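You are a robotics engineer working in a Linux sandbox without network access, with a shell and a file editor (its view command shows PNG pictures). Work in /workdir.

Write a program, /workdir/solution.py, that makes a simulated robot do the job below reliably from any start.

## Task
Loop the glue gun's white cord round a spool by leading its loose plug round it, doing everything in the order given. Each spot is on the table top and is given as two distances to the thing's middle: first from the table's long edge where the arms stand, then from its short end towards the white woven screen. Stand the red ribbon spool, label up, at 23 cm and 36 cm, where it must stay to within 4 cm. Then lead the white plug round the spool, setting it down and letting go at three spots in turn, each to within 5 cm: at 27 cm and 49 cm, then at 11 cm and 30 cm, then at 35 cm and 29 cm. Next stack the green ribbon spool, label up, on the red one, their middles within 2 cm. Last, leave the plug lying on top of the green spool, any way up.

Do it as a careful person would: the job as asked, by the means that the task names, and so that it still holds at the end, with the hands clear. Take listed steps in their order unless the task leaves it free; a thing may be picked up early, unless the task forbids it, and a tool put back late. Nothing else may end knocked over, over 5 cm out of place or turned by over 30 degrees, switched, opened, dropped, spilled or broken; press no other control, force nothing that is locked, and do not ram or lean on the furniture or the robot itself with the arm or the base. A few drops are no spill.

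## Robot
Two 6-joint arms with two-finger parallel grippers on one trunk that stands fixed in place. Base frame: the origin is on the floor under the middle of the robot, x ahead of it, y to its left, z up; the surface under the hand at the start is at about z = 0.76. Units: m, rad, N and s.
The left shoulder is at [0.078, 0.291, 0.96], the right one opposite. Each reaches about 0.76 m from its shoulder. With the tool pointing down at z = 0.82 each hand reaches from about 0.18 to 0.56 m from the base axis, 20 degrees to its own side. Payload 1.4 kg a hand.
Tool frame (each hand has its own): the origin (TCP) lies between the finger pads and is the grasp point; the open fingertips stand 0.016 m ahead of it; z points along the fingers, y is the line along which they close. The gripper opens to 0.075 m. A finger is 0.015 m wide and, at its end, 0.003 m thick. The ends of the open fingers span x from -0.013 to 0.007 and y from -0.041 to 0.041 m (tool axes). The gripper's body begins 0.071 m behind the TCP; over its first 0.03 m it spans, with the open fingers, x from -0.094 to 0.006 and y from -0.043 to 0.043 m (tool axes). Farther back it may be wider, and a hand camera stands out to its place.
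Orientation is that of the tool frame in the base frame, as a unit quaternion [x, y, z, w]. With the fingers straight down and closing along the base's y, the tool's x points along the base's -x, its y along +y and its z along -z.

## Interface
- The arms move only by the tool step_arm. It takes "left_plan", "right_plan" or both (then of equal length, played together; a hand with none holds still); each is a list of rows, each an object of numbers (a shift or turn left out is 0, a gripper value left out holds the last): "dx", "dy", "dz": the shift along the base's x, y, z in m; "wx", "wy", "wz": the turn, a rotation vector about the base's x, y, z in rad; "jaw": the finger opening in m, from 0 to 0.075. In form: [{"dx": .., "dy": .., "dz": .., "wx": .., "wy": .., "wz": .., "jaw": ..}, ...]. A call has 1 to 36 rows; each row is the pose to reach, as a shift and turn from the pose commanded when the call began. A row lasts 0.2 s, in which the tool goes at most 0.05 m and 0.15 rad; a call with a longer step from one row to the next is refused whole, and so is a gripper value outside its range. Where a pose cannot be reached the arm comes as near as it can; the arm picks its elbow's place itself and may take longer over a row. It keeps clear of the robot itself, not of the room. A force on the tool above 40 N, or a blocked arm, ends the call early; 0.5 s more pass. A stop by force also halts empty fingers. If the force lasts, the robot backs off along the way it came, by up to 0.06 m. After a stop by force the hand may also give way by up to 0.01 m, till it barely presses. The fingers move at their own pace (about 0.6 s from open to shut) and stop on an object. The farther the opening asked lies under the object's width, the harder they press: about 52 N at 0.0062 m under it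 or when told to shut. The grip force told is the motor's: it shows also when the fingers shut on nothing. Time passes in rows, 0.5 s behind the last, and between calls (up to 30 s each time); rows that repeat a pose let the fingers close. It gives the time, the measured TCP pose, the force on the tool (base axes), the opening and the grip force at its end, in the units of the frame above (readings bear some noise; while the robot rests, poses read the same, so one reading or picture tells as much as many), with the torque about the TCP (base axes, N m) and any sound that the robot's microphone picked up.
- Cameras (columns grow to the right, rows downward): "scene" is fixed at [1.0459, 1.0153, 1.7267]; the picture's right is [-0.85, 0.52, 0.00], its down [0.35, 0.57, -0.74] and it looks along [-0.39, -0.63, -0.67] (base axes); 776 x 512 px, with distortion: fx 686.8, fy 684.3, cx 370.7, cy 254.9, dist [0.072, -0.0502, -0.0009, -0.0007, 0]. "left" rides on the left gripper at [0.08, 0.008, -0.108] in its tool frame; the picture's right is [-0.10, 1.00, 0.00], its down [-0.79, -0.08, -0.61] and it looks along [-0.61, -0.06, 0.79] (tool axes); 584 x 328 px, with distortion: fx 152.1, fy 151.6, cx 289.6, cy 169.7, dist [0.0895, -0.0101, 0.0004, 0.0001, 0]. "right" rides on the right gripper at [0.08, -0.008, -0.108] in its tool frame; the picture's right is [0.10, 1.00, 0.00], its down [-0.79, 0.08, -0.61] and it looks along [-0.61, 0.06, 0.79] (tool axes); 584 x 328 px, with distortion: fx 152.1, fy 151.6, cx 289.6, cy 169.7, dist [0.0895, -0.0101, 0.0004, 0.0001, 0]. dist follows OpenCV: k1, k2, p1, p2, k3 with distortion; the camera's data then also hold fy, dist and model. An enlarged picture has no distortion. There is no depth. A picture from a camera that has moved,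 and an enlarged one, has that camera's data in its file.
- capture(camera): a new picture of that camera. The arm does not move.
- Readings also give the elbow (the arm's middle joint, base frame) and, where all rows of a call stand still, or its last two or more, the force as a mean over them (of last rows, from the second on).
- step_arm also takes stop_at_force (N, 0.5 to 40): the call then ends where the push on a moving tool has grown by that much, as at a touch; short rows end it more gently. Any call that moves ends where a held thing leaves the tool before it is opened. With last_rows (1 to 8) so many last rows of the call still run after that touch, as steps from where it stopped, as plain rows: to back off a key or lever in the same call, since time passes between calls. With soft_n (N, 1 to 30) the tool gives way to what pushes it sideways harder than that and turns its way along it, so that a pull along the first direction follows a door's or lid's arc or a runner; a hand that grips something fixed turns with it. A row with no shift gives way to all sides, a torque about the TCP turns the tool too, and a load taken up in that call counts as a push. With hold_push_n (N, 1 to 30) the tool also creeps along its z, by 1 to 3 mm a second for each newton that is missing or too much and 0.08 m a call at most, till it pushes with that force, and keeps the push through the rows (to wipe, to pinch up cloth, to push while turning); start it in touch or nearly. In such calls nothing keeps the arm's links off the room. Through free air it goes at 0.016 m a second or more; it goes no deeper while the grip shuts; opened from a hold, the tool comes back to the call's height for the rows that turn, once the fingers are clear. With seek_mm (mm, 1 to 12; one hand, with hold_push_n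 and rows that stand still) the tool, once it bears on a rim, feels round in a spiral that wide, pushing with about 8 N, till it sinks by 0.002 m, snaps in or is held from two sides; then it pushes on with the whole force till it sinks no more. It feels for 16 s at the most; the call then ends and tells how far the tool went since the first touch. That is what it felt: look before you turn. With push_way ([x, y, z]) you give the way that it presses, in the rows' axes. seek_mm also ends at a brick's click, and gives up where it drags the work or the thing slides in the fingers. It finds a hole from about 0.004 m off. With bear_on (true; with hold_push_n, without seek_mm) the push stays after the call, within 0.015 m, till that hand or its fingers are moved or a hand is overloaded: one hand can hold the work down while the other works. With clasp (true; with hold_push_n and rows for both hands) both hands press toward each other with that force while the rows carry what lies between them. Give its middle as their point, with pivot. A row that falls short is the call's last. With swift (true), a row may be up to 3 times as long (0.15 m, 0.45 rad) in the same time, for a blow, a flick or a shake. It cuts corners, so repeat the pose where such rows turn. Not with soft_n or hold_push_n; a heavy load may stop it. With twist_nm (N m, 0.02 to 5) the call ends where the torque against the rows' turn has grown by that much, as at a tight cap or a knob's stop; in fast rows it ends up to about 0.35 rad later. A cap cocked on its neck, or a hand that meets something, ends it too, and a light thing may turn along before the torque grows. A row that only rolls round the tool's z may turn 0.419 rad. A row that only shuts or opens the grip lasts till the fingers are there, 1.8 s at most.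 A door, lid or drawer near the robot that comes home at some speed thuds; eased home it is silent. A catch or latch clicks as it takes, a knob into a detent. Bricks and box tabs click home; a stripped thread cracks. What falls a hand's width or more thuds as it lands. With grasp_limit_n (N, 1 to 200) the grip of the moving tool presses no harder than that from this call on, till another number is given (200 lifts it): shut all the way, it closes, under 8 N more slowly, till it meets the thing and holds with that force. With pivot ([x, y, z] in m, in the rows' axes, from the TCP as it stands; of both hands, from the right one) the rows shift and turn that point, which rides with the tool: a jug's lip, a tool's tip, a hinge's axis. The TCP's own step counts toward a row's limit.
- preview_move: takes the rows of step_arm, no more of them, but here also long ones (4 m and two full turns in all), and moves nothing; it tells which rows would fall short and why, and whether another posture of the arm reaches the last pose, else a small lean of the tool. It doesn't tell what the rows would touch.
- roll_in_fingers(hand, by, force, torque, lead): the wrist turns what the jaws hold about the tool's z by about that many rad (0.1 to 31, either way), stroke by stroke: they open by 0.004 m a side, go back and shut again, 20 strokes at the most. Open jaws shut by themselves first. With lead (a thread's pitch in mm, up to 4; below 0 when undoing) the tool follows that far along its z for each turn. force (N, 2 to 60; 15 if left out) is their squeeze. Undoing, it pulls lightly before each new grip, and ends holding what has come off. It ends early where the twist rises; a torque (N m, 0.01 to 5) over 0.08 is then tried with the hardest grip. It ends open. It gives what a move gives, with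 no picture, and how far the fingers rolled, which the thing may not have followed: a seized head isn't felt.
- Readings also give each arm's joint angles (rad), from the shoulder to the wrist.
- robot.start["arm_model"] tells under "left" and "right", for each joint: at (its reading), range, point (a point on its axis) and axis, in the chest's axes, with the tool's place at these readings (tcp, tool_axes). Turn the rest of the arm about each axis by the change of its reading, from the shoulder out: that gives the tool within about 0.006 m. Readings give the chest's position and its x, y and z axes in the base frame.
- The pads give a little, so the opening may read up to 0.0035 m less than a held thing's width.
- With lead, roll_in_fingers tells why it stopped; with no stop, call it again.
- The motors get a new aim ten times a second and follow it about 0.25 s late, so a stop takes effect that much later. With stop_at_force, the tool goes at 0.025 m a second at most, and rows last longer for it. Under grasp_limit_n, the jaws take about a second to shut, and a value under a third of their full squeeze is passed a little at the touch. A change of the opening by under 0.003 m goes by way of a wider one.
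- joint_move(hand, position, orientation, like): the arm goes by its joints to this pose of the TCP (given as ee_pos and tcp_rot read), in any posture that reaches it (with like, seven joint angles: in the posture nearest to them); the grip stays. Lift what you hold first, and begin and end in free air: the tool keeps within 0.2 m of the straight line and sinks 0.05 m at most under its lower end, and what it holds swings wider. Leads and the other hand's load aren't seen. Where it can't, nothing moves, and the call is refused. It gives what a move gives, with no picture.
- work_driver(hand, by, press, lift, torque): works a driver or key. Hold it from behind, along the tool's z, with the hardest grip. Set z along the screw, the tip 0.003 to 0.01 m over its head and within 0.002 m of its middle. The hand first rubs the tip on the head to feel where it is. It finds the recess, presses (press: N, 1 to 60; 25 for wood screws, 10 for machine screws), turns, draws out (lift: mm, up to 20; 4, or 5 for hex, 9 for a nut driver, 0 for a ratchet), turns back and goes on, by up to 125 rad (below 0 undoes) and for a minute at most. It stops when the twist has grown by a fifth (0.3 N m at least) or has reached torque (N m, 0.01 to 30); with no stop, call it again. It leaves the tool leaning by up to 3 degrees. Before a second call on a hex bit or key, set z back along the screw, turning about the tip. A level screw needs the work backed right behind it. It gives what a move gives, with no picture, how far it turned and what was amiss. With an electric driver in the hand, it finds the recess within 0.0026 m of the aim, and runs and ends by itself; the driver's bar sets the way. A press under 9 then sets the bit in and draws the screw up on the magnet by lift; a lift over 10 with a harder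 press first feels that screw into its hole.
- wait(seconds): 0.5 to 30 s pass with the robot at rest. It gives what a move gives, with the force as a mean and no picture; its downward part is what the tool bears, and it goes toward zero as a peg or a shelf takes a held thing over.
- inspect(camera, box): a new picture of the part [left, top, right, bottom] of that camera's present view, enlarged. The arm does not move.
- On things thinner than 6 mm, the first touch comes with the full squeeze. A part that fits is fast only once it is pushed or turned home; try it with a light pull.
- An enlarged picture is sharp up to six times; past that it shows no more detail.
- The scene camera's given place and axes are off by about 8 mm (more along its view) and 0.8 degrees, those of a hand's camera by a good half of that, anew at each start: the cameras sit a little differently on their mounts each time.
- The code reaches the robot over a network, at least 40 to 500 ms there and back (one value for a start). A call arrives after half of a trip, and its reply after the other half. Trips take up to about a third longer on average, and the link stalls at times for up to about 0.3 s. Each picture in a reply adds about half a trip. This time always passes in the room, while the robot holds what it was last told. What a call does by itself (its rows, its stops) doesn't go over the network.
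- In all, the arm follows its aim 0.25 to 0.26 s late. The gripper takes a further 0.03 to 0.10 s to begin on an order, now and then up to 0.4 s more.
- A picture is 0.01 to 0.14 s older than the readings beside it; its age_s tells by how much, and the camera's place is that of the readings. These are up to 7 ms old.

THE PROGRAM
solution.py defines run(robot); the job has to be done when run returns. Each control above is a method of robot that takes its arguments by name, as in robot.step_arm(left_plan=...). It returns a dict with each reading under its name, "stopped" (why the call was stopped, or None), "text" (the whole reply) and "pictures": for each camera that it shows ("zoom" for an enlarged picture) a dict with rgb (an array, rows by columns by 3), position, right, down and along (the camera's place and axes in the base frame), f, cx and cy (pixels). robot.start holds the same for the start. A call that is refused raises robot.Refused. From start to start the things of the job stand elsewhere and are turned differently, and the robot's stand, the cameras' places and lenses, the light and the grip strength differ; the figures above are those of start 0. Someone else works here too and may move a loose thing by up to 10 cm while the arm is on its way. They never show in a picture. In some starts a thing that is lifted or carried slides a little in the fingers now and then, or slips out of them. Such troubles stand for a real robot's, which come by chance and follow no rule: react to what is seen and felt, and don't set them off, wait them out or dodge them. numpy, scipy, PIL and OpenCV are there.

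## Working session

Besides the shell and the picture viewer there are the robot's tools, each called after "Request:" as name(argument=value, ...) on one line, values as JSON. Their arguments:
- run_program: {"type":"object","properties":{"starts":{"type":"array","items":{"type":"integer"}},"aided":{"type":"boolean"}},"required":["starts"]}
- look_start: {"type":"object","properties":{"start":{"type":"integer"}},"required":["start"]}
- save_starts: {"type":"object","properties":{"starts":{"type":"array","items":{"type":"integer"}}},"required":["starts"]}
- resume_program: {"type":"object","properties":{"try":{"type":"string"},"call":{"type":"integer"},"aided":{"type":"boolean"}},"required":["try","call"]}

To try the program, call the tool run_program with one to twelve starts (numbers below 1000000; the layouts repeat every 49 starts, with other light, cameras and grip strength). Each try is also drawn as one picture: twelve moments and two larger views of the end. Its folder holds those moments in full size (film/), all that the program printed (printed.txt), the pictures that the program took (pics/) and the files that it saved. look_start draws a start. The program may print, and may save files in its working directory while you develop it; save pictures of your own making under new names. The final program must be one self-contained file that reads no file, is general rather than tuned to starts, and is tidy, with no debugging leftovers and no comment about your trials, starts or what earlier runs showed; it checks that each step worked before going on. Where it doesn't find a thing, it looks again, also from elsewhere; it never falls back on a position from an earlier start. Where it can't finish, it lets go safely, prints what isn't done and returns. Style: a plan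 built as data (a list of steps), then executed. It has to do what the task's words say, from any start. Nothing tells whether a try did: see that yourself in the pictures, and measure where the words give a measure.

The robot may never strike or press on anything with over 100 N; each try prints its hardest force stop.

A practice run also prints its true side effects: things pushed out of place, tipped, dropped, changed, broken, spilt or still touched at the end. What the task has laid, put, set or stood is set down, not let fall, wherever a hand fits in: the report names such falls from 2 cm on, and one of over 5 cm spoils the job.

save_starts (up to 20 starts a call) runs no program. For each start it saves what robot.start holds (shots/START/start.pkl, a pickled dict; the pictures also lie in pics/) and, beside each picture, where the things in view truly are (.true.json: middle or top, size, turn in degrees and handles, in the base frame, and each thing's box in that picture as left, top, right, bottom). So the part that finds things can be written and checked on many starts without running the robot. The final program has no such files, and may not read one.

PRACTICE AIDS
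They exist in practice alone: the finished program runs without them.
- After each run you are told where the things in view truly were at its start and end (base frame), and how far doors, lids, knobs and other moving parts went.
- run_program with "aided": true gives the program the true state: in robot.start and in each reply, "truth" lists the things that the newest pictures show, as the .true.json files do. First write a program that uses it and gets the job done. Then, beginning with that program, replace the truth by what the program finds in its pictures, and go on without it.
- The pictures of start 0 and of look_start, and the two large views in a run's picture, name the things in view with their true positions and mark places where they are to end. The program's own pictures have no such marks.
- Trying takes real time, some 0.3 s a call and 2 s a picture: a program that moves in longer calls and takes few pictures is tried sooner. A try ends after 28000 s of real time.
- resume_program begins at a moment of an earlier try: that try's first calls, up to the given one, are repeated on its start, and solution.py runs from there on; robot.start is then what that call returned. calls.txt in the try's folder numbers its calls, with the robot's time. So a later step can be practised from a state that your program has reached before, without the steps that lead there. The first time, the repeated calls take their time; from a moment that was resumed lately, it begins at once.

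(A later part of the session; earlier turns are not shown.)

View /workdir/dev/a.png

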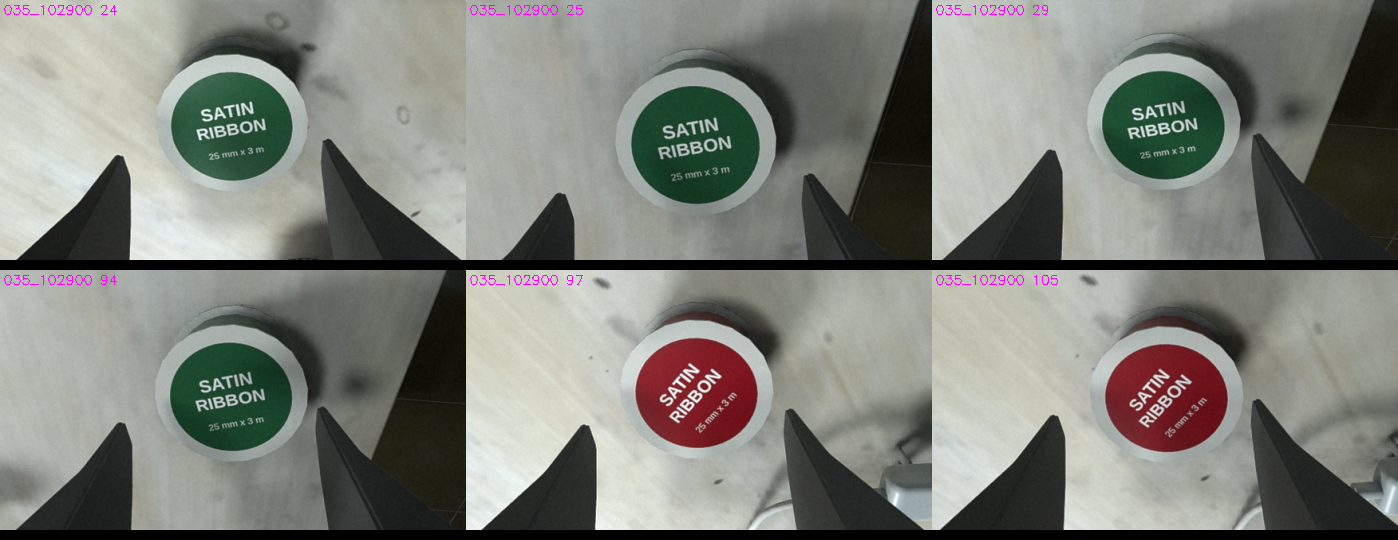

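```bash
cd /workdir; ls; wc -l src/*; cat src/b_view.py
```

```text
build.sh
dev
final.py
pics
runs
shots
solution.py
solution_v30.py
src
src_v20
src_v24
src_v26
src_v29
src_v32
src_v33
start0
sur
   63 src/a_head.py
  230 src/b_view.py
  232 src/c_plug.py
  276 src/d_arm.py
  615 src/e_job.py
 1416 total
# ---------------------------------------------------------------- seeing

class View:
    """A picture together with the geometry of the camera that took it."""

    def __init__(self, picture, shift=0.0):
        self.rgb = picture["rgb"].astype(np.float32)
        self.position = np.array(picture["position"]) + shift
        self.axes = np.array([picture["right"], picture["down"], picture["along"]])
        self.focal = np.array([picture["f"], picture.get("fy", picture["f"])])
        self.centre = np.array([picture["cx"], picture["cy"]])
        self.dist = np.array(picture.get("dist", np.zeros(5)), float)
        self.size = np.array(self.rgb.shape[1::-1])
        self.clear = np.ones(self.rgb.shape[:2], np.uint8)

    def hide(self, solids):
        """Mark what lies behind these convex solids as not shown."""
        for corners in solids:
            cv2.fillConvexPoly(self.clear, cv2.convexHull(self.project(corners).round().astype(np.int32)), 0)

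    def project(self, points):
        """Pixels of points in the base frame."""
        local = (points - self.position) @ self.axes.T
        x, y = np.moveaxis(local[..., :2] / np.maximum(local[..., 2:], 1e-4), -1, 0)
        field = np.sum((np.maximum(abs(self.centre), abs(self.size - self.centre)) / self.focal) ** 2)
        r2 = np.minimum(x * x + y * y, min(field, 4.5))
        k1, k2, _, _, k3 = self.dist
        scale = 1 + r2 * (k1 + r2 * (k2 + r2 * k3))
        return np.clip(np.stack([x * scale, y * scale], -1) * self.focal + self.centre, -2e4, 2e4)

    def rays(self, pixels):
        flat = (np.reshape(pixels, (-1, 1, 2)) - self.centre) / self.focal
        flat = cv2.undistortPoints(flat, np.eye(3), self.dist)[:, 0]
        return unit(np.c_[flat, np.ones(len(flat))] @ self.axes).reshape(np.shape(pixels)[:-1] + (3,))

    def nearest(self, point, guess, doubt, depth_doubt=np.inf):
        """The place on the line of sight through a point that best suits a guess (doubt by axis) and the point's depth."""
        sight = point - self.position
        weights, own = sight / doubt ** 2, sight @ sight / depth_doubt ** 2
        return self.position + sight * ((guess - self.position) @ weights + own) / (sight @ weights + own)

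    def sample(self, points):
        """The picture resampled at a grid of points, and which of them it shows."""
        pixels = self.project(points).astype(np.float32)
        shown = cv2.remap(self.clear, pixels, None, cv2.INTER_NEAREST) > 0
        return cv2.remap(self.rgb, pixels, None, cv2.INTER_LINEAR, borderMode=cv2.BORDER_REPLICATE), shown

    def from_above(self, centre, half, step):
        """The level of centre seen from above, rows along x and columns along y: picture, shown, points."""
        x, y = (np.arange(-round(h / step), round(h / step) + 1) * step for h in np.broadcast_to(half, 2))
        points = centre + np.stack(np.meshgrid(x, y, [0.0], indexing="ij"), -1)[:, :, 0]
        return (*self.sample(points), points)


def blur(image, sigma):
    return cv2.GaussianBlur(image.astype(np.float32), (0, 0), sigma)


def correlate(image, kernel):
    return cv2.filter2D(image.astype(np.float32), -1, kernel.astype(np.float32), borderType=cv2.BORDER_CONSTANT)


def table_colour(view):
    """The colour of the bare table top in this picture."""
    rgb, shown, _ = view.from_above(np.array([0.45, 0.0, TABLE_Z]), (0.2, 0.3), 0.005)
    pixels = rgb[shown] if shown.sum() > 50 else view.rgb.reshape(-1, 3)
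    light = pixels.sum(1)
    return np.median(pixels[light >= np.percentile(light, 40)], axis=0)


def find_edge(points, weight, inward, spread=0.2):
    """The straight line through the most edge points, as (point on it, inward normal), or None."""
    best = (0.0, None, None)
    for angle in np.arange(-spread, spread, 0.003):
        normal = turn_z(angle) @ inward
        offsets = points @ normal
        votes, bins = np.histogram(offsets, np.arange(-1.5, 1.5, 0.002), weights=weight)
        votes = ndimage.uniform_filter1d(votes, 3) * 3
        if votes.max() > best[0]:
            best = (votes.max(), normal, bins[votes.argmax()] + 0.001)
    support, normal, offset = best
    if support < 0.08:
        return None
    on_line = points[abs(points @ normal - offset) < 0.004]
    middle = on_line.mean(0)
    across = np.r_[np.linalg.svd((on_line - middle)[:, :2], full_matrices=False)[2][1], 0.0]
    return middle, across * np.sign(across @ inward), support


def table_edge(view, inward, centre, half):
    """The table top's edge that faces the given way, within half of centre."""
    step = 0.002
    rgb, shown, points = view.from_above(at_height(centre, TABLE_Z), half, step)
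    tone = np.log(blur(rgb, 1.0) + 8) - np.log(table_colour(view) + 8)
    light = tone.mean(2)
    like_table = shown & (light > -0.75) & (np.ptp(tone, axis=2) < 0.22)
    axis, sign = int(abs(inward[1])), int(inward.sum())
    rise = sign * np.gradient(light, axis=axis)
    inside = np.roll(ndimage.uniform_filter1d(like_table * 1.0, 13, axis), -9 * sign, axis)
    outside = np.roll(ndimage.uniform_filter1d(light, 9, axis), 6 * sign, axis)
    crest = (rise > 0.035) & (rise >= ndimage.maximum_filter1d(rise, 5, axis))
    crest &= (inside > 0.9) & (outside < np.roll(light, -4 * sign, axis) - 0.2)
    crest &= ndimage.binary_erosion(shown, iterations=5)
    return find_edge(points[crest], np.full(crest.sum(), step), inward)


def colour_share(rgb, white, colour):
    """How red or green each pixel is, from 0 to 1."""
    r, g, b = np.moveaxis(rgb / white, -1, 0)
    if colour == "red":
        return np.clip(((r - np.maximum(g, b)) / (r + 0.1) - 0.12) / 0.2, 0, 1)
    return np.clip(((g - np.maximum(r, b - 0.03)) / (g + 0.1) - 0.04) / 0.1, 0, 1)


def ring(inner, outer):
    """An averaging kernel over a ring, radii in pixels."""
    n = int(outer) + 2
    radius = np.hypot(*np.mgrid[-n:n + 1, -n:n + 1])
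    kernel = np.clip(radius - inner + 0.5, 0, 1) * np.clip(outer - radius + 0.5, 0, 1)
    return kernel / kernel.sum()


def ring_angles(kernel):
    """The direction of each pixel of a kernel from its middle."""
    n = len(kernel) // 2
    return np.arctan2(*np.mgrid[-n:n + 1, -n:n + 1][::-1])


def spot_spool(view, colour, centre, half):
    """Rough middle of the top of the spool of this colour within half of centre, or None."""
    step = 0.003
    rgb, shown, points = view.from_above(centre, half, step)
    share = colour_share(rgb, table_colour(view), colour) * shown
    score = correlate(share, ring(-1, 0.028 / step)) - 2 * correlate(share, ring(0.075 / step, 0.09 / step))
    best = np.unravel_index(score.argmax(), score.shape)
    return points[best] if score[best] > 0.1 else None


def edge_tensor(rgb, sigma, floor):
    """Strength of edges (0 to 1) times cos and sin of twice their normal's angle."""
    tone = np.log(blur(rgb, sigma) + 10)
    tone = np.dstack([tone.mean(2), 2 * (tone[..., 2] - tone[..., 0])])
    a, b = np.gradient(tone, axis=(0, 1))
    aa, bb, ab = (a * a).sum(2), (b * b).sum(2), (a * b).sum(2)
    norm = aa + bb + floor ** 2
    return (aa - bb) / norm, 2 * ab / norm


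def ribbon_band(eye, scale, step):
    """An averaging kernel over the ribbon that shows beside a spool's top, given the eye's place from that top."""
    drop, rim = 0.028 / (0.028 + eye[2] / scale), SPOOL_RADIUS * scale / step
    shift = eye[:2] * drop / step
    n = int(rim + min(abs(shift).max(), rim))
    x, y = np.mgrid[-n:n + 1, -n:n + 1]
    band = (np.hypot(x - shift[0], y - shift[1]) < RIBBON_RADIUS * scale * (1 - drop) / step - 2) & (np.hypot(x, y) > rim + 2)
    return band / max(band.sum(), 0.5 * rim ** 2)


def measure_spool(view, colour, guess):
    """Middle of a spool's top from its label, rim and ribbon, whose size gives the distance; None if they don't show."""
    step, white = 0.0007, table_colour(view)
    rgb, shown, points = view.from_above(guess, 0.075, step)
    cos2, sin2 = (part * shown for part in edge_tensor(rgb, 1.2, 0.02))
    share = (colour_share(rgb, white, colour) - 2 * colour_share(rgb, white, OTHER_COLOUR[colour])) * shown
    unlike_rim = abs(share) + np.clip((0.45 - (rgb / white).mean(2)) / 0.2, 0, 1) * shown
    best, top = 0.56, None
    for scale in np.arange(0.76, 1.28, 0.012):
        label, rim = LABEL_RADIUS * scale / step, SPOOL_RADIUS * scale / step
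        score = 0.3 * correlate(share, ring(label - 5, label - 2)) - 0.5 * correlate(unlike_rim, ring(label + 2, rim - 2))
        for radius, weight in ((label, 0.6), (rim, 0.4)):
            kernel = ring(radius - 0.7, radius + 0.7)
            angle = 2 * ring_angles(kernel)
            score += weight * (correlate(cos2, kernel * np.cos(angle)) + correlate(sin2, kernel * np.sin(angle)))
        score /= np.maximum(correlate(shown, ring(label, rim)), 0.65)
        score += 0.3 * correlate(share, ribbon_band(view.position - guess, scale, step))
        if score.max() > best:
            middle = points[np.unravel_index(score.argmax(), score.shape)]
            best, top = score.max(), view.position + (middle - view.position) / scale
    measure_spool.best = best  # DEV
    return top


def label_hidden(view, colour, top):
    """The share of a spool's label that something broader than its print, or than a cord, hides."""
    rgb, shown, points = view.from_above(top, 0.04, 0.001)
    label = shown & (gap(points, top) < LABEL_RADIUS - 0.002)
    other = ndimage.binary_opening(colour_share(rgb, table_colour(view), colour) < 0.3, ring(-1, 5) > 0)
    return (other & label).sum() / max(label.sum(), 1000)


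def measure_foot(view, colour, guess):
    """Middle of a spool's foot on the level of guess, from the near lower edge of its ribbon; None if that is hidden."""
    step = 0.001
    rgb, shown, points = view.from_above(guess, 0.08, step)
    share, score = colour_share(rgb, table_colour(view), colour) * shown, 0.0
    for inner, outer, weight in ((-0.003, 0.0, 1), (0.0, 0.003, -1), (0.003, 0.03, -2)):
        kernel = ring((RIBBON_RADIUS + inner) / step, (RIBBON_RADIUS + outer) / step)
        kernel *= np.cos(ring_angles(kernel) - heading(view.position - guess)) > 0.4
        score = score + weight * correlate(share, kernel / kernel.sum())
    best = np.unravel_index(score.argmax(), score.shape)
    return points[best] if score[best] > 0.25 else None


def camera_shift(view, pos, rot, opening):
    """How far a hand camera truly sits from its stated place (tool axes), judged by the fingertips; or None."""
    step, n = 0.00025, 28
    middle = pos + rot @ FINGERTIP
    sight = unit(middle - view.position)
    across = unit(rot[:, 1] - sight * (sight @ rot[:, 1]))
    back = np.cross(across, sight) * -np.sign(np.cross(across, sight) @ rot[:, 0])
    rows, cols = np.mgrid[-n:n + 1, -n:n + 1] * step
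    tips, strengths = [], []
    for side in (-1, 1):
        nominal = middle + side * rot[:, 1] * (opening / 2 + 0.001)
        a, b = np.mgrid[-90:91, -90:91] * step
        points = nominal + a[..., None] * back + side * b[..., None] * across
        light = np.log(blur(view.sample(points)[0].mean(2), 1.0) + 10)
        inside = (rows > 0) & (cols > -0.0009 - 0.1 * rows) & (cols < 0.0011 + 0.62 * rows)
        outside = ndimage.binary_dilation(inside, iterations=7) & ~inside
        score = correlate(light, outside / outside.sum() - inside / inside.sum())[n:-n, n:-n]
        best = np.unravel_index(score.argmax(), score.shape)
        tips.append(points[n:-n, n:-n][best])
        strengths.append(score[best])
    apart = tips[1] - tips[0]
    scale = (opening + 0.002) / np.linalg.norm(apart)
    if min(strengths) < 0.5 or abs(scale - 1) > 0.1 or abs(unit(apart) @ back) > 0.04:
        return None
    return rot.T @ (middle - view.position - scale * (np.mean(tips, 0) - view.position))
```

```bash
cd /workdir; cat src/d_arm.py; cat dev/sh1.py; cat dev/ed.py
```

```text
# ---------------------------------------------------------------- moving

HAND_BALLS = np.array([(0, 0, 0), (-0.015, 0, -0.04), (-0.07, 0, -0.08), (-0.015, 0, -0.08), (-0.044, 0, -0.12),
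                       (0.04, 0, -0.11), (0.08, 0, -0.108)])
BALLS = np.array([0.03, 0.045, 0.08, 0.065, 0.045, 0.02, 0.025, 0.045, 0.05, 0.04, 0.04])


def outside(a, b):
    """Distance from a corner-shaped solid, given the distances beyond its two faces; negative inside it."""
    return np.hypot(np.maximum(a, 0), np.maximum(b, 0)) + np.minimum(np.maximum(a, b), 0)


def tool_rotation(bearing, pitch, yaw, roll):
    """Tool orientation from the arm's bearing and its wrist angles; all zero is fingers down, camera behind."""
    bearing, pitch, yaw, roll = np.broadcast_arrays(bearing, pitch, yaw, roll)
    lean = Rotation.from_euler("ZYX", np.stack([bearing, -pitch, yaw], -1).reshape(-1, 3)).as_matrix()
    return (lean @ np.diag([-1.0, 1.0, -1.0]) @ turn_z(roll.ravel() * 1.0)).reshape(roll.shape + (3, 3))


def hand_outline(opening):
    """Points on the outside of the fingers, the gripper's body and the camera, in the tool frame."""
    fingers = [(x, side * (opening / 2 + thick), z) for side in (-1, 1)
               for z, thick, xs in ((0.016, 0.003, (-0.013, 0.007)), (-0.01, 0.007, (-0.025, 0.007)),
                                    (-0.04, 0.016, (-0.05, -0.02, 0.007)), (-0.065, 0.026, (-0.06, -0.03, 0.007)))
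               for x in xs]
    body = [(x, y, z) for x, z in ((-0.094, -0.065), (-0.094, -0.1), (-0.085, -0.14), (0.007, -0.071))
            for y in np.linspace(-0.06, 0.06, 5)]
    camera = [np.array([0.08, 0.0, -0.108]) + d for d in np.r_[np.eye(3), -np.eye(3)] * [0.017, 0.025, 0.017]]
    return np.array(fingers + body + camera + [(0.04, 0.0, -0.11)])


def hand_solids(opening):
    """Convex solids that cover the fingers and the gripper's body, in the tool frame."""
    cuts = ((0.017, 0.004, -0.007), (-0.004, 0.008, -0.017), (-0.03, 0.02, -0.035), (-0.052, 0.03, -0.06), (-0.071, 0.03, -0.09))
    solids = [[(x, y, z) for x in (-0.094, 0.008) for y in (-0.062, 0.062) for z in (-0.06, -0.1)]]
    for side in (-1, 1):
        for pair in zip(cuts, cuts[1:]):
            solids.append([(x, side * (opening / 2 + y), z) for z, thick, back in pair
                           for x in (back, 0.008) for y in (-0.001, thick)])
    return np.array(solids)


class Reach:
    """Closed-form kinematics of one arm, from the robot's own description of it."""

    def __init__(self, model, chest):
        joints = [0, 1, 3, 4, 5, 6]
        points, axes = np.array(model["point"])[joints] + chest, np.array(model["axis"])[joints]
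        tcp, rot = np.array(model["tcp"]) + chest, np.array(model["tool_axes"]).T
        wrist = points[5] + axes[5] * ((points[4] - points[5]) @ axes[5])
        self.base = at_height(points[0], points[1, 2])
        self.stand_off = gap(points[1], self.base)
        self.links = np.linalg.norm(np.diff([*points[1:4], wrist], axis=0), axis=1)
        self.wrist = rot.T @ (wrist - tcp)
        ranges = np.array(model["range"])[joints[1:]]
        self.limits = ranges + (self.joints(tcp, rot)[0] - np.array(model["at"])[joints[1:]])[:, None]
        self.limits[3:] = np.diff(ranges[3:]) / 2 * [-1, 1]

    def wrist_angles(self, pos, rot):
        """Bearing, pitch, yaw and roll, as tool_rotation takes them."""
        z, x = rot[..., 2], rot[..., 0]
        out = unit((pos + rot @ self.wrist - self.base) * FLAT)
        pitch = np.arctan2((z * out).sum(-1), -z[..., 2])
        yaw = np.arcsin(np.clip((z * np.cross(UP, out)).sum(-1), -1, 1))
        back = -out * np.cos(pitch)[..., None] - UP * np.sin(pitch)[..., None]
        roll = np.arctan2((np.cross(back, x) * z).sum(-1), (back * x).sum(-1))
        return np.stack([heading(out), pitch, yaw, roll], -1)

    def joints(self, pos, rot):
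        """Shoulder, elbow and the three wrist joints for tool poses, and the span from shoulder to wrist."""
        _, pitch, yaw, roll = np.moveaxis(self.wrist_angles(pos, rot), -1, 0)
        upper, fore, link = self.links
        wrist = pos + rot @ self.wrist
        out = gap(wrist, self.base) - self.stand_off - link * np.sin(pitch)
        rise = wrist[..., 2] - self.base[2] + link * np.cos(pitch)
        span = np.hypot(out, rise)
        bend = np.arccos(np.clip((span ** 2 - upper ** 2 - fore ** 2) / (2 * upper * fore), -1, 1))
        shoulder = np.arctan2(out, rise) - np.arctan2(fore * np.sin(bend), upper + fore * np.cos(bend))
        return np.stack([shoulder, bend, np.pi - pitch - shoulder - bend, yaw, roll], -1), span

    def spare(self, pos, rot):
        """Reach left over at these tool poses; negative where a pose is out of reach or near a joint's end."""
        q, span = self.joints(pos, rot)
        free = ((q > self.limits[:, 0] + 0.08) & (q < self.limits[:, 1] - 0.08)).all(-1)
        free &= (abs(q[..., 3]) < 0.9) & (span > 0.15)
        return np.where(free, self.links[:2].sum() - span, -1.0)

    def ease(self, pos, rot, spare):
        """These poses, changed as far as the arm's length, its wrist and the robot's body demand."""
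        for _ in range(8):
            q, span = self.joints(pos, rot)
            bearing, pitch, yaw, roll = self.wrist_angles(pos, rot).T
            pos = pos + np.outer(np.maximum(0.008 - self.room(pos, rot), 0.0), [0.7, 0.0, 0.3])
            pos = pos - np.maximum(span - self.links[:2].sum() + spare, 0.0)[:, None] * turn_z(bearing)[..., 0]
            pitch = pitch + 0.6 * np.clip(q[:, 2] - self.limits[2, 1] + 0.08, 0.0, 0.3)
            rot = tool_rotation(bearing, pitch, np.clip(yaw, -0.95, 0.95), np.clip(roll, *self.limits[4] * 0.97))
        return pos, rot

    def between(self, pos, rot, step):
        """Poses a row apart on the way from the first of these through the others, turning by the wrist's own angles."""
        places = np.c_[pos, self.wrist_angles(pos, rot)]
        fine = tool_rotation(*np.linspace(places[:-1, 3:], places[1:, 3:], 11).T)
        turns = 10 * np.arccos(np.clip(((fine[:, 1:] * fine[:, :-1]).sum((2, 3)) - 1) / 2, -1, 1)).max(1)
        counts = np.maximum(np.linalg.norm(np.diff(pos, axis=0), axis=1) / step, turns / 0.14).astype(int) + 1
        way = np.concatenate([np.linspace(a, b, count + 1)[1:] for a, b, count in zip(places, places[1:], counts)])
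        return way[:, :3], tool_rotation(*way[:, 3:].T)

    def balls(self, pos, rot):
        """Centres of the balls (radii in BALLS) that cover the hand and the forearm at these poses."""
        shoulder = self.joints(pos, rot)[0][..., :1]
        pitch = self.wrist_angles(pos, rot)[..., 1:2]
        wrist = pos + rot @ self.wrist
        out = unit((wrist - self.base) * FLAT)
        elbow = self.base + self.stand_off * out + self.links[0] * (np.sin(shoulder) * out + np.cos(shoulder) * UP)
        joint = wrist - self.links[2] * (np.sin(pitch) * out - np.cos(pitch) * UP)
        arm = np.stack([wrist, joint, 0.67 * joint + 0.33 * elbow, 0.33 * joint + 0.67 * elbow], -2)
        return np.concatenate([pos[..., None, :] + HAND_BALLS @ np.swapaxes(rot, -1, -2), arm], -2)

    def room(self, pos, rot):
        """How far the hand stays from the robot's plinth and from the foot of its own arm."""
        balls = self.balls(pos, rot)
        plinth = outside(balls[..., 0] - PLINTH_X, balls[..., 2] - PLINTH_Z)
        foot = outside(gap(balls, self.base) - 0.055, balls[..., 2] - self.base[2])
        return np.minimum((np.minimum(plinth, foot) - BALLS).min(-1), gap(pos + rot @ self.wrist, self.base) - 0.06)

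    def facing(self, pos, pitch=0.0, roll=0.0):
        """The orientation that leans the fingers outwards by pitch at this place."""
        rot = tool_rotation(heading(pos - self.base), pitch, 0.0, roll)
        return tool_rotation(heading(pos + rot @ self.wrist - self.base), pitch, 0.0, roll)


class Hand:
    """One arm with its gripper and camera."""

    def __init__(self, link, name):
        start = link.robot.start
        self.link, self.name, self.bias = link, name, np.zeros(3)
        self.reach = Reach(start["arm_model"][name], np.array(start["chest position"]))
        self.aim = self.pose()
        self.lens = View(start["pictures"][name])
        pos, rot = self.aim
        self.mount = rot.T @ (self.lens.position - pos), self.lens.axes @ rot
        self.shifts = []

    def pose(self):
        reading = self.link.reading
        return reading[f"{self.name}_ee_pos"] - self.bias, Rotation.from_quat(reading[f"{self.name}_tcp_rot"]).as_matrix()

    def correct(self, error):
        """Allow from now on for an error in the places that this hand measures."""
        self.bias, self.reach.base = self.bias + error, self.reach.base - error
        self.aim = self.aim[0] - error, self.aim[1]

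    def opening(self):
        return self.link.reading[f"{self.name}_opening"]

    def send(self, rows, **options):
        """Play rows that start from the present aim; False if they were stopped or fell short."""
        reading = self.link.reading = self.link.robot.step_arm(**{f"{self.name}_plan": rows}, **options)
        short = re.search(r"out of reach.*?row (\d+)", reading["text"])
        if reading["stopped"]:
            self.aim = self.pose()
        elif short:
            last = rows[int(short[1]) - 1]
            self.aim = self.aim[0] + [last.get(axis, 0.0) for axis in ("dx", "dy", "dz")], self.pose()[1]
        return not (reading["stopped"] or short)

    def way(self, poses, step, spare=0.008):
        """Places and orientations a step apart from the present aim through the poses, kept within the arm's means."""
        return self.reach.ease(*self.reach.between(*map(np.array, zip(self.aim, *poses)), step), spare)

    def follow(self, poses, step=0.015, jaw=None, spare=0.008):
        """Move through the poses, or near them; False if the move was stopped or fell short."""
        way = zip(self.aim, *zip(*self.way(poses, step, spare)))
        way = list(zip(*self.reach.between(*map(np.array, way), 0.048)))
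        way.append(way[-1])
        while way:
            batch, way = way[:36], way[36:]
            pos, rot = map(np.array, zip(*batch))
            values = np.c_[pos - self.aim[0], Rotation.from_matrix(rot @ self.aim[1].T).as_rotvec()]
            grip = {} if jaw is None else {"jaw": jaw}
            if not self.send([dict(zip(("dx", "dy", "dz", "wx", "wy", "wz"), row), **grip) for row in values.tolist()]):
                return False
            self.aim = batch[-1]
        return True

    def error(self, pos, rot):
        now_pos, now_rot = self.pose()
        return pos - now_pos, Rotation.from_matrix(rot @ now_rot.T)

    def shift(self, by, step=0.01):
        return self.follow([(self.aim[0] + by, self.aim[1])], step, spare=0.003)

    def settle(self, pos, rot, tolerance=(0.003, 0.003, 0.003), tries=4):
        """Correct the aim until the readings agree with the pose, within a tolerance along each tool axis."""
        for attempt in range(tries + 1):
            shift, turn = self.error(pos, rot)
            off = abs(shift @ rot) > tolerance
            if not off.any() and turn.magnitude() < 0.04:
                return True
            aim = self.aim[0] + 0.8 * rot @ (shift @ rot * np.where(off, 1.0, 0.5))
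            if attempt == tries or np.linalg.norm(aim - pos) > 0.025:
                return False
            self.follow([(aim, turn.as_matrix() @ self.aim[1])], 0.01, spare=0.003)

    def travel(self, pos, rot, jaw=None):
        """Go to a pose, or near it, by way of the free air over the things on the table."""
        def raised(pos, rot):
            lowest = (pos[:, None] + hand_outline(OPEN) @ np.swapaxes(rot, 1, 2))[..., 2].min(1)
            return pos + np.outer(np.maximum(TRAVEL_Z - lowest, 0.0), UP), rot

        if gap(self.aim[0], pos) > 0.04 or self.error(pos, rot)[1].magnitude() > 0.3:
            ends = raised(*map(np.array, zip(self.aim, (pos, rot))))
            over = zip(*raised(*self.reach.between(*ends, 0.04)))
            if not self.follow([next(zip(*ends)), *over], 0.046, jaw):
                return False
        return self.follow([(pos, rot)], 0.025, jaw)

    def play(self):
        """How far the joints' friction can hold the hand above its aim: the more, the farther the arm is stretched."""
        return np.interp(gap(self.aim[0], self.reach.base), (0.45, 0.72), (0.0, 0.01))

    def touch_down(self, level, doubt, press=0.008):
        """Lower the hand towards a level until it, or what it holds, bears on something; returns the height of that."""
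        self.shift(UP * min(level + doubt - self.pose()[0][2], 0.0), 0.008)
        heights = [np.inf, self.pose()[0][2]]
        seq = [heights[1] - level, heights[1] - self.aim[0][2]]  # DEV
        for _ in range(20):
            self.shift(-0.004 * UP)
            now = self.pose()[0][2]
            seq += [heights[-1] - now]  # DEV
            if now < level - 2 * doubt or (heights[-2] - now < 0.0025 and self.aim[0][2] < now - self.play() - press):
                break
            heights.append(now)
        note("  down", now - level, self.aim[0][2] - now, "r", gap(self.aim[0], self.reach.base), np.round(np.array(seq) * 1000, 1))
        self.shift(UP * max(now - self.play() - 0.003 - self.aim[0][2], 0.0))
        return now

    def set_jaw(self, opening, force=None):
        return self.send([{"jaw": opening}] * 2, **({"grasp_limit_n": force} if force else {}))

    def look(self, point=None, radius=None):
        """A picture from the hand camera; enlarged round a point if one is given."""
        pos, rot = self.pose()
        if point is None:
            picture = self.link.robot.capture(camera=self.name)["pictures"][self.name]
        else:
            self.lens.position, self.lens.axes = pos + rot @ self.mount[0], self.mount[1] @ rot.T
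            picture = self.link.enlarge(self.name, self.lens, point, radius)
            if self.opening() > 0.05:
                shift = camera_shift(View(picture, -self.bias), pos, rot, self.opening())
                if shift is not None:
                    self.shifts.append(shift)
        view = View(picture, rot @ np.median(self.shifts or [np.zeros(3)], axis=0) - self.bias)
        view.hide(pos + hand_solids(self.opening()) @ rot.T)
        return view


class Link:
    """The robot and its latest readings."""

    def __init__(self, robot):
        self.robot, self.reading = robot, robot.start

    def enlarge(self, camera, lens, point, radius):
        """An enlarged picture of a ball round the point."""
        sight = unit(point - lens.position)
        side = unit(np.cross(sight, lens.axes[1]))
        pixels = lens.project(point + radius * np.array([side, -side, np.cross(sight, side), np.cross(side, sight)]))
        middle, half = pixels.mean(0), np.ptp(pixels, axis=0) / 2
        half = lens.size / 2 * np.clip((2 * half / lens.size).max(), 1 / 6, 0.9)
        middle = np.clip(middle, half, lens.size - half)
        box = np.r_[np.ceil(middle - half), np.floor(middle + half)].astype(int).tolist()
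        return self.robot.inspect(camera=camera, box=box)["pictures"]["zoom"]


import sys; sys.path.insert(0,'/workdir/dev')
from sheet import *
for f in ('a_head','b_view'): exec(open(f'/workdir/src/{f}.py').read())
np.set_printoptions(precision=1,suppress=True,linewidth=200)
for r in sys.argv[1:]:
    D=data('/workdir/runs/'+r.replace('_','_start'))
    for cam in ('left','right'):
        S=[];n=0
        for i,d in enumerate(D):
            if d['cam']==cam and d['zoom'] and d['opening']>0.05:
                n+=1; s=camera_shift(View(d['pic']),*d['pose'],d['opening'])
                if s is not None: S.append(np.r_[i,s*1000,d['opening']*1000])
        S=np.array(S); print(r,cam,len(S),'of',n,'median',np.median(S[:,1:],0),'mad',np.median(abs(S-np.median(S,0)),0)[1:])
        if len(sys.argv)==2: print(S[:12])
def sub(f,a,b,n=1):
    f='/workdir/'+(f if '/' in f else {'a':'src/a_head.py','b':'src/b_view.py','c':'src/c_plug.py','d':'src/d_arm.py','e':'src/e_job.py'}[f])
    s=open(f).read(); assert s.count(a)==n,(f,a,s.count(a)); open(f,'w').write(s.replace(a,b))
def between(f,a,b,new):
    f='/workdir/'+(f if '/' in f else {'a':'src/a_head.py','b':'src/b_view.py','c':'src/c_plug.py','d':'src/d_arm.py','e':'src/e_job.py'}[f])
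    s=open(f).read(); assert s.count(a)==1,(a,s.count(a)); i=s.index(a); k=s.index(b,i+1); open(f,'w').write(s[:i]+new+s[k:])
```

```bash
cd /workdir; cat src/a_head.py; sed -n 1,330p src/e_job.py
```

```text
"""Lead the glue gun's plug round the red spool, stack the green spool on that and lay the plug on top."""
import re
from collections import namedtuple

import cv2
import numpy as np
from scipy import ndimage
from scipy.spatial.transform import Rotation

UP = np.array([0.0, 0.0, 1.0])
FLAT = np.array([1.0, 1.0, 0.0])
TABLE_Z = 0.76
TRAVEL_Z = 0.895  # the hand's lowest point stays above this between places
PLINTH_X, PLINTH_Z = 0.152, 0.845  # the front and the top of the robot's own plinth

# Sizes of the things, in metres.
SPOOL_RADIUS, RIBBON_RADIUS, LABEL_RADIUS, SPOOL_HEIGHT = 0.035, 0.031, 0.028, 0.034
OTHER_COLOUR = {"red": "green", "green": "red"}

# The hand, in its tool frame.
OPEN = 0.075
FINGERTIP = np.array([0.007, 0.0, 0.016])


def unit(v):
    return v / np.linalg.norm(v, axis=-1, keepdims=True)


def gap(a, b):
    """Distance between places, seen from above."""
    return np.linalg.norm((np.asarray(a) - b)[..., :2], axis=-1)


def gap_to_way(point, start, end):
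    """Distance from a place to a straight way, seen from above."""
    return gap(np.linspace(start, end, 40), point).min()


def angle_between(a, b):
    return Rotation.from_matrix(a @ b.T).magnitude()


def grid(*values):
    """All combinations of the values, as one flat array for each."""
    return [part.ravel() for part in np.meshgrid(*values)]


def at_height(point, z):
    return np.array([point[0], point[1], z])


def wrap(angle):
    return (angle + np.pi) % (2 * np.pi) - np.pi


def heading(v):
    return np.arctan2(v[..., 1], v[..., 0])


def turn_z(angle):
    return Rotation.from_rotvec(np.outer(angle, UP)).as_matrix().reshape(np.shape(angle) + (3, 3))


# ---------------------------------------------------------------- the job

SPOOL_GRIP, SPOOL_FORCE = 0.011, 20  # how far under its top a spool is gripped, and how hard
PLUG_GRIP, PLUG_FORCE, PLUG_WIDTHS = np.array([-0.003, 0.0, 0.0]), 30, (0.018, 0.06)
STACK_Z = TABLE_Z + 2 * SPOOL_HEIGHT
Carry = namedtuple("Carry", "cost hand grasp rots")


class Unfinished(Exception):
    """A step could not be done."""


def clearance(pos, rot, obstacles):
    """Least distance from the open hand to the table and to upright cylinders, less a margin that grows behind the fingers."""
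    outline = hand_outline(OPEN)
    points, behind = pos[..., None, :] + outline @ np.swapaxes(rot, -1, -2), np.maximum(-outline[:, 2], 0)
    least = points[..., 2] - TABLE_Z - 0.1 * behind
    for top, radius in obstacles:
        margin = 0.006 + np.minimum(0.3 * behind, 0.02)
        least = np.minimum(least, outside(gap(points, top) - radius, points[..., 2] - top[2]) - margin)
    return least.min(-1)


def strain(hand, pos, rot, obstacles):
    """How awkward these poses are for a hand: 0 if easy, 10 or more if it can't take them."""
    spare = hand.reach.spare(pos, rot)
    cost = np.where(spare > 0.004, 20 * np.maximum(0.03 - spare, 0), 10.0)
    cost += 100 * np.maximum(0.002 - clearance(pos, rot, obstacles), 0)
    return cost + 100 * np.maximum(0.015 - hand.reach.room(pos, rot), 0)


def back_off(rot):
    """The way out from a grip: back along the fingers and a little upwards."""
    return 0.02 * UP - 0.035 * rot[..., 2]


class Workplace:
    """The two hands, the table's measures and what is known of the things on it."""

    def __init__(self, robot):
        self.link = Link(robot)
        self.hands = [Hand(self.link, name) for name in ("left", "right")]
        self.corner = self.table_axes = None
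        self.spools, self.plug, self.failed_grasps = {}, None, []

    def mistrust(self, hand, rot):
        """A cost for orientations like those in which this hand has lately failed to grip."""
        return sum(0.7 * ((rot * old).sum((-1, -2)) > 2.8) for user, old in self.failed_grasps if user is hand)

    def spot(self, from_edge, from_end, height=0.0):
        return self.corner + np.array([from_edge, from_end]) @ self.table_axes + height * UP

    def obstacles(self, but=None):
        found = [(top, SPOOL_RADIUS) for colour, top in self.spools.items() if colour != but]
        if self.plug and but != "plug":
            found.append((self.plug.centre + 0.015 * UP, 0.025))
        return found

    def nearer_hand(self, point):
        return min(self.hands, key=lambda hand: gap(hand.reach.base, point))

    def park(self, hand):
        place = at_height(hand.reach.base * [1, 1.5, 1] + [0.16, 0, 0], 1.0)
        if np.linalg.norm(hand.aim[0] - place) > 0.05:
            hand.travel(place, hand.reach.facing(place, 0.2), OPEN)

    def take_turn(self, hand):
        for other in self.hands:
            if other is not hand:
                self.park(other)

    def clear_hands(self):
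        """Set down and let go of whatever is still held, and take both hands out of the way."""
        for hand in self.hands:
            if PLUG_WIDTHS[0] < hand.opening() < OPEN - 0.003:
                hand.touch_down(TABLE_Z + 0.026, 0.012)
                hand.set_jaw(OPEN)
            self.park(hand)

    def overlook(self, hand, point, side=0.0):
        """Bring a hand to where its camera looks steeply down on a point that lies so far to its side."""
        pitch, roll, ahead = grid(np.arange(-0.2, 1.1, 0.1), np.arange(-1.2, 1.21, 0.3), (0.02, 0.035))
        rots = tool_rotation(heading(point - hand.reach.base), pitch, 0.0, roll)
        pos = point - np.einsum("nij,jn->ni", rots, np.broadcast_arrays(ahead, side, 0.096))
        pos[:, 2] = np.maximum(pos[:, 2], max([TABLE_Z] + [top[2] for top, _ in self.obstacles()]) + 0.05)
        steepness = unit(pos + rots @ hand.mount[0] - point)[:, 2]
        best = np.argmin(strain(hand, pos, rots, []) - 5 * steepness + 0.4 * abs(roll) + 2 * np.maximum(-pitch, 0))
        self.take_turn(hand)
        hand.travel(pos[best], rots[best], OPEN)

    def measure_edge(self, hand, inward, places):
        """Find an edge from above, looking along it, then measure it with the fingers close over it."""
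        along = np.cross(UP, inward) * (1 if inward[1] else -1)
        rot = tool_rotation(heading(along), 0.0, 0.0, 0.0)
        for place in places:
            hand.travel(place, rot, OPEN)
            hand.look(hand.pose()[0], 0.05)
            rough = table_edge(hand.look(), inward, place + 0.1 * along, 0.25)
            if rough is None:
                continue
            over = place - rough[1] * ((place - rough[0]) @ rough[1] - 0.04)
            hand.travel(at_height(over, TABLE_Z + 0.06), rot)
            hand.look(hand.pose()[0], 0.05)
            edge = table_edge(hand.look(), inward, over + 0.03 * along, 0.14)
            if edge is not None:
                return over - edge[1] * ((over - edge[0]) @ edge[1]), edge[1]
        raise Unfinished("the table's edges were not found")

    def measure_table(self):
        hand = self.hands[0]
        self.take_turn(hand)
        places = np.array([[0.4, 0.4, 0.95], [0.34, 0.52, 0.98], [0.45, 0.3, 0.98]])
        on_end, from_end = self.measure_edge(hand, -np.eye(3)[1], places)
        places = on_end * [0, 1, 0] + np.array([[0.28, -0.33, 0.95], [0.34, -0.25, 1.0], [0.24, -0.4, 1.0]])
        on_edge, inward = self.measure_edge(hand, np.eye(3)[0], places)
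        inward = unit(inward + np.cross(UP, from_end))
        self.table_axes = np.array([inward, np.cross(inward, UP)])
        self.corner = at_height(on_edge + self.table_axes[1] * ((on_end - on_edge) @ self.table_axes[1]), TABLE_Z)
        note("corner", self.corner, np.degrees(heading(inward)))


class SpoolWork(Workplace):
    """Finding and moving the spools."""

    def search_views(self):
        """Pictures of the whole work place: the fixed camera's first, then the hands' from several places."""
        yield View(self.link.robot.capture(camera="scene")["pictures"]["scene"])
        for spot in ((0.2, 0.6), (0.22, 0.3), (0.34, 0.5), (0.3, 0.15), (0.12, 0.45), (0.3, 0.75)):
            place = self.spot(*spot, 0.19)
            hand = self.nearer_hand(place)
            self.take_turn(hand)
            hand.travel(place, hand.reach.facing(place, 0.15), OPEN)
            yield hand.look()

    def search_spool(self, colour):
        """Look for a spool from one place after another, and make sure of it from close by."""
        for view in self.search_views():
            rough = spot_spool(view, colour, self.spot(0.27, 0.45, SPOOL_HEIGHT), (0.3, 0.45))
            if rough is not None:
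                hand = self.nearer_hand(rough)
                self.overlook(hand, rough)
                self.spools[colour] = rough
                if self.see_spool(hand, colour, wide=True) is not None:
                    return
        raise Unfinished(f"the {colour} spool was not found")

    def see_spool(self, hand, colour, wide=False):
        """Measure a spool with the hand camera where it stands now: the middle of its top, or None if it is lost."""
        last = self.spools.pop(colour)
        for attempt in range(wide, 2):
            guess = spot_spool(hand.look(), colour, last, 0.16) if attempt else last
            for _ in range(2):
                top = None if guess is None else measure_spool(hand.look(guess, 0.06), colour, guess)
                note_spool(self, hand, colour, top)
                if top is not None and gap(top, guess) < 0.025:
                    self.spools[colour] = top
                    return top
                guess = top
        return None

    def study_spool(self, hand, colour):
        """Take a hand over a spool and measure it; search for it if it is not there."""
        for _ in range(3):
            if colour not in self.spools:
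                self.search_spool(colour)
            self.overlook(hand, self.spools[colour])
            if self.see_spool(hand, colour) is not None:
                return self.spools[colour]
        raise Unfinished(f"the {colour} spool could not be measured")

    def match_hands(self, colour):
        """Let both hands measure one spool, and take it that the truth lies between their measures."""
        for _ in range(3):
            tops = np.array([self.study_spool(hand, colour) for hand in self.hands[::-1]])
            if gap(*tops) < 0.05:
                self.spools[colour] = tops.mean(0)
                for hand, top in zip(self.hands[::-1], tops):
                    hand.correct((top - tops.mean(0)) * FLAT)
                note("bias", *[hand.bias for hand in self.hands])
                return
        raise Unfinished("the two hands' measures do not agree")

    def plan_spool(self, colour, goal):
        """The hand and its orientations for taking the spool and for standing its top at goal, or None."""
        best = (5.0, None)
        lean, toward = np.meshgrid(np.arange(0, 0.9, 0.04), np.arange(-1.2, 1.21, 0.15), indexing="ij")
        for hand in self.hands:
            ends = []
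            for top in (self.spools[colour], goal):
                rot = tool_rotation(heading(top - hand.reach.base) + toward, lean, 0.0, 0.0)
                pos = top - SPOOL_GRIP * UP + np.zeros_like(rot[..., 0])
                others = [other for other in self.obstacles(colour) if gap(other[0], top) > 0.03]
                cost = 0.4 * abs(toward) + np.maximum(*(strain(hand, pos + z * UP, rot, others) for z in (0.0, 0.05)))
                cost += 10 * (hand.reach.spare(pos + 0.04 * UP, rot) < 0.012) + self.mistrust(hand, rot)
                ends.append((cost.min(1), rot[np.arange(len(rot)), cost.argmin(1)]))
            total = ends[0][0] + ends[1][0] + lean[:, 0] + gap(self.spools[colour], hand.reach.base)
            if total.min() < best[0]:
                best = (total.min(), (hand, ends[0][1][total.argmin()], ends[1][1][total.argmin()]))
        return best[1]

    def hover_over(self, hand, colour, rot):
        """Measure a spool from just above with the hand so turned; True if it is about where it was thought."""
        thought = self.spools[colour]
        self.take_turn(hand)
        hand.travel(thought + 0.05 * UP, rot, OPEN)
        top = self.see_spool(hand, colour)
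        return top is not None and gap(top, thought) < 0.04

    def take_spool(self, hand, colour, rot):
        """Try to grip a spool, and keep in mind how that went; True if the hand holds it."""
        held = self.hover_over(hand, colour, rot) and self.grip_spool(hand, colour, rot)
        self.failed_grasps = [] if held else self.failed_grasps + [(hand, rot)]
        return held

    def grip_spool(self, hand, colour, rot):
        """Centre the open fingers over the spool, lower them round it and shut them; True if they hold it."""
        planned = top = self.spools[colour]
        if hand.reach.spare(top + np.outer([-SPOOL_GRIP, 0.03], UP), np.array([rot, rot])).min() < 0.01:
            return False
        for _ in range(5):
            hover = top + 0.028 * UP
            if np.linalg.norm(hover - hand.pose()[0]) > 0.012:
                hand.follow([(hover, rot)], 0.015)
            hand.settle(hover, rot, (0.004, 0.0008, 0.005))
            top = self.see_spool(hand, colour)
            if top is None or gap(top, planned) > 0.03:
                return False
            off = (top - hand.pose()[0]) * FLAT @ rot
            if abs(off[1]) < 0.0013 and abs(off[0]) < 0.005:
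                break
        if abs(off[1]) > 0.0025 or abs(off[0]) > 0.008:
            return False
        grip = top - SPOOL_GRIP * UP
        hand.shift((grip - hand.pose()[0]) * UP, 0.008)
        for _ in range(3):
            short = (grip - hand.pose()[0])[2]
            if short > -0.003 or hand.aim[0][2] < grip[2] - 0.018:
                break
            hand.shift(short * UP)
        note("  at", hand.pose()[0] - grip, off)
        if hand.pose()[0][2] < grip[2] + 0.008:
            if hand.set_jaw(0.0, SPOOL_FORCE) and hand.opening() > 2 * SPOOL_RADIUS - 0.006:
                note("  opening", hand.opening())
                return True
            note("  opening BAD", hand.opening())
            hand.set_jaw(OPEN)
        hand.follow([(top + 0.05 * UP, rot)], 0.015)
        return False

    def carry_spool(self, hand, colour, goal, put, base=None):
        """Carry the gripped spool no higher than need be and stand it with its top at goal.

        A spool that it is to stand on is looked at on the way; if that has moved, this one is stood beside it.
        """
        start, (pos, rot) = self.spools[colour], hand.pose()
        held = rot.T @ (start - pos)
        passed = [top[2] for top, radius in self.obstacles(colour) if gap_to_way(top, start, goal) < radius + 0.055]
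        lift = max(start[2], goal[2], *np.add(passed, SPOOL_HEIGHT)) + (0.036 if passed else 0.02) - start[2] + pos[2]
        hand.follow([(at_height(pos, lift), hand.aim[1])], 0.015)
        if base and gap(start, goal) > 0.12:
            beside = goal + 0.1 * put[:, 1] * np.sign((start - goal) @ put[:, 1]) - 0.04 * put[:, 0]
            if hand.follow([(at_height(beside, lift), put)], 0.02):
                top = self.see_spool(hand, base)
                if top is None or gap(top, goal) > 0.03:
                    goal = start
        end = goal - put @ held
        if hand.opening() > SPOOL_RADIUS:
            hand.follow([(at_height(end, lift), put)], 0.02)
        if hand.opening() > SPOOL_RADIUS:
            hand.settle(at_height(end, lift), put, (0.003, 0.003, 0.01))
            hand.touch_down(end[2], 0.009)
        hand.set_jaw(OPEN)
        pos, rot = hand.pose()
        self.spools[colour] = at_height(pos + rot @ held, goal[2])
        hand.follow([(hand.aim[0] + 0.075 * UP, hand.aim[1])], 0.012)
        return self.see_spool(hand, colour)

    def stand_spool(self, colour, spot, tolerance):
        """Move a spool until it is seen to stand at a spot; from one hand to the other if neither reaches both ends."""
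        goal = self.spot(*spot, SPOOL_HEIGHT)
        for _ in range(8):
            if colour not in self.spools:
                self.search_spool(colour)
            if gap(self.spools[colour], goal) < tolerance and abs(self.spools[colour] - goal)[2] < SPOOL_HEIGHT / 2:
                return gap(self.spools[colour], goal)
            relays = [self.spot(a, b, SPOOL_HEIGHT) for a in (0.2, 0.12) for b in (0.36, 0.26, 0.46)]
            free = [relay for relay in relays if all(gap(relay, top) > 0.09 for top, _ in self.obstacles())]
            plans = ((target, self.plan_spool(colour, target)) for target in [goal] + free)
            target, plan = next((pair for pair in plans if pair[1]), (None, None))
            if plan is None:
                raise Unfinished(f"the {colour} spool is out of reach")
            hand, take, put = plan
            note("PLAN", colour, hand.name, np.degrees(np.arccos(np.clip(-take[2, 2], -1, 1))))
            if self.take_spool(hand, colour, take):
                self.carry_spool(hand, colour, target, put)
        raise Unfinished(f"the {colour} spool would not stand in its place")

    def stack_offset(self, hand):
        """From the green spool's middle to the red one's under it, seen aslant; None if they don't show so stacked."""
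        for back in (0.06, 0.1):
            if "green" not in self.spools or self.spools["green"][2] < STACK_Z - 0.02:
                return None
            top = self.spools["green"]
            place = top + 0.05 * UP - back * unit((top - hand.reach.base) * FLAT)
            self.take_turn(hand)
            hand.travel(place, hand.reach.facing(place, 0.3), OPEN)
            if self.see_spool(hand, "green") is not None:
                foot = self.spools["green"] - (2 * SPOOL_HEIGHT - 0.003) * UP
                found = measure_foot(hand.look(foot + 0.02 * UP, 0.07), "red", foot)
                note_foot(self, foot, found)
                if found is not None and gap(found, foot) < 0.04:
                    self.spools["red"] = self.spools["green"] + found - foot - SPOOL_HEIGHT * UP
                    return found - foot
        return None

    def stack_spools(self, spot, aside):
        """Stand the green spool on the red one at its spot, until they are seen to be so."""
        hand = self.hands[0]
        for attempt in range(7):
            offset = self.stack_offset(hand)
            if offset is not None and gap(self.spools["red"], self.spot(*spot)) < 0.032:
                if gap(offset, 0.0) < (0.011 if attempt < 3 else 0.016):
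                    return gap(offset, 0.0)
                plan = self.plan_spool("green", self.spools["green"] + offset)
                if plan and self.take_spool(plan[0], "green", plan[1]):
                    self.carry_spool(plan[0], "green", self.spools["green"] + offset, plan[1])
                continue
            self.stand_spool("green", aside, 0.12)
            self.study_spool(hand, "red")
            self.stand_spool("red", spot, 0.015)
```

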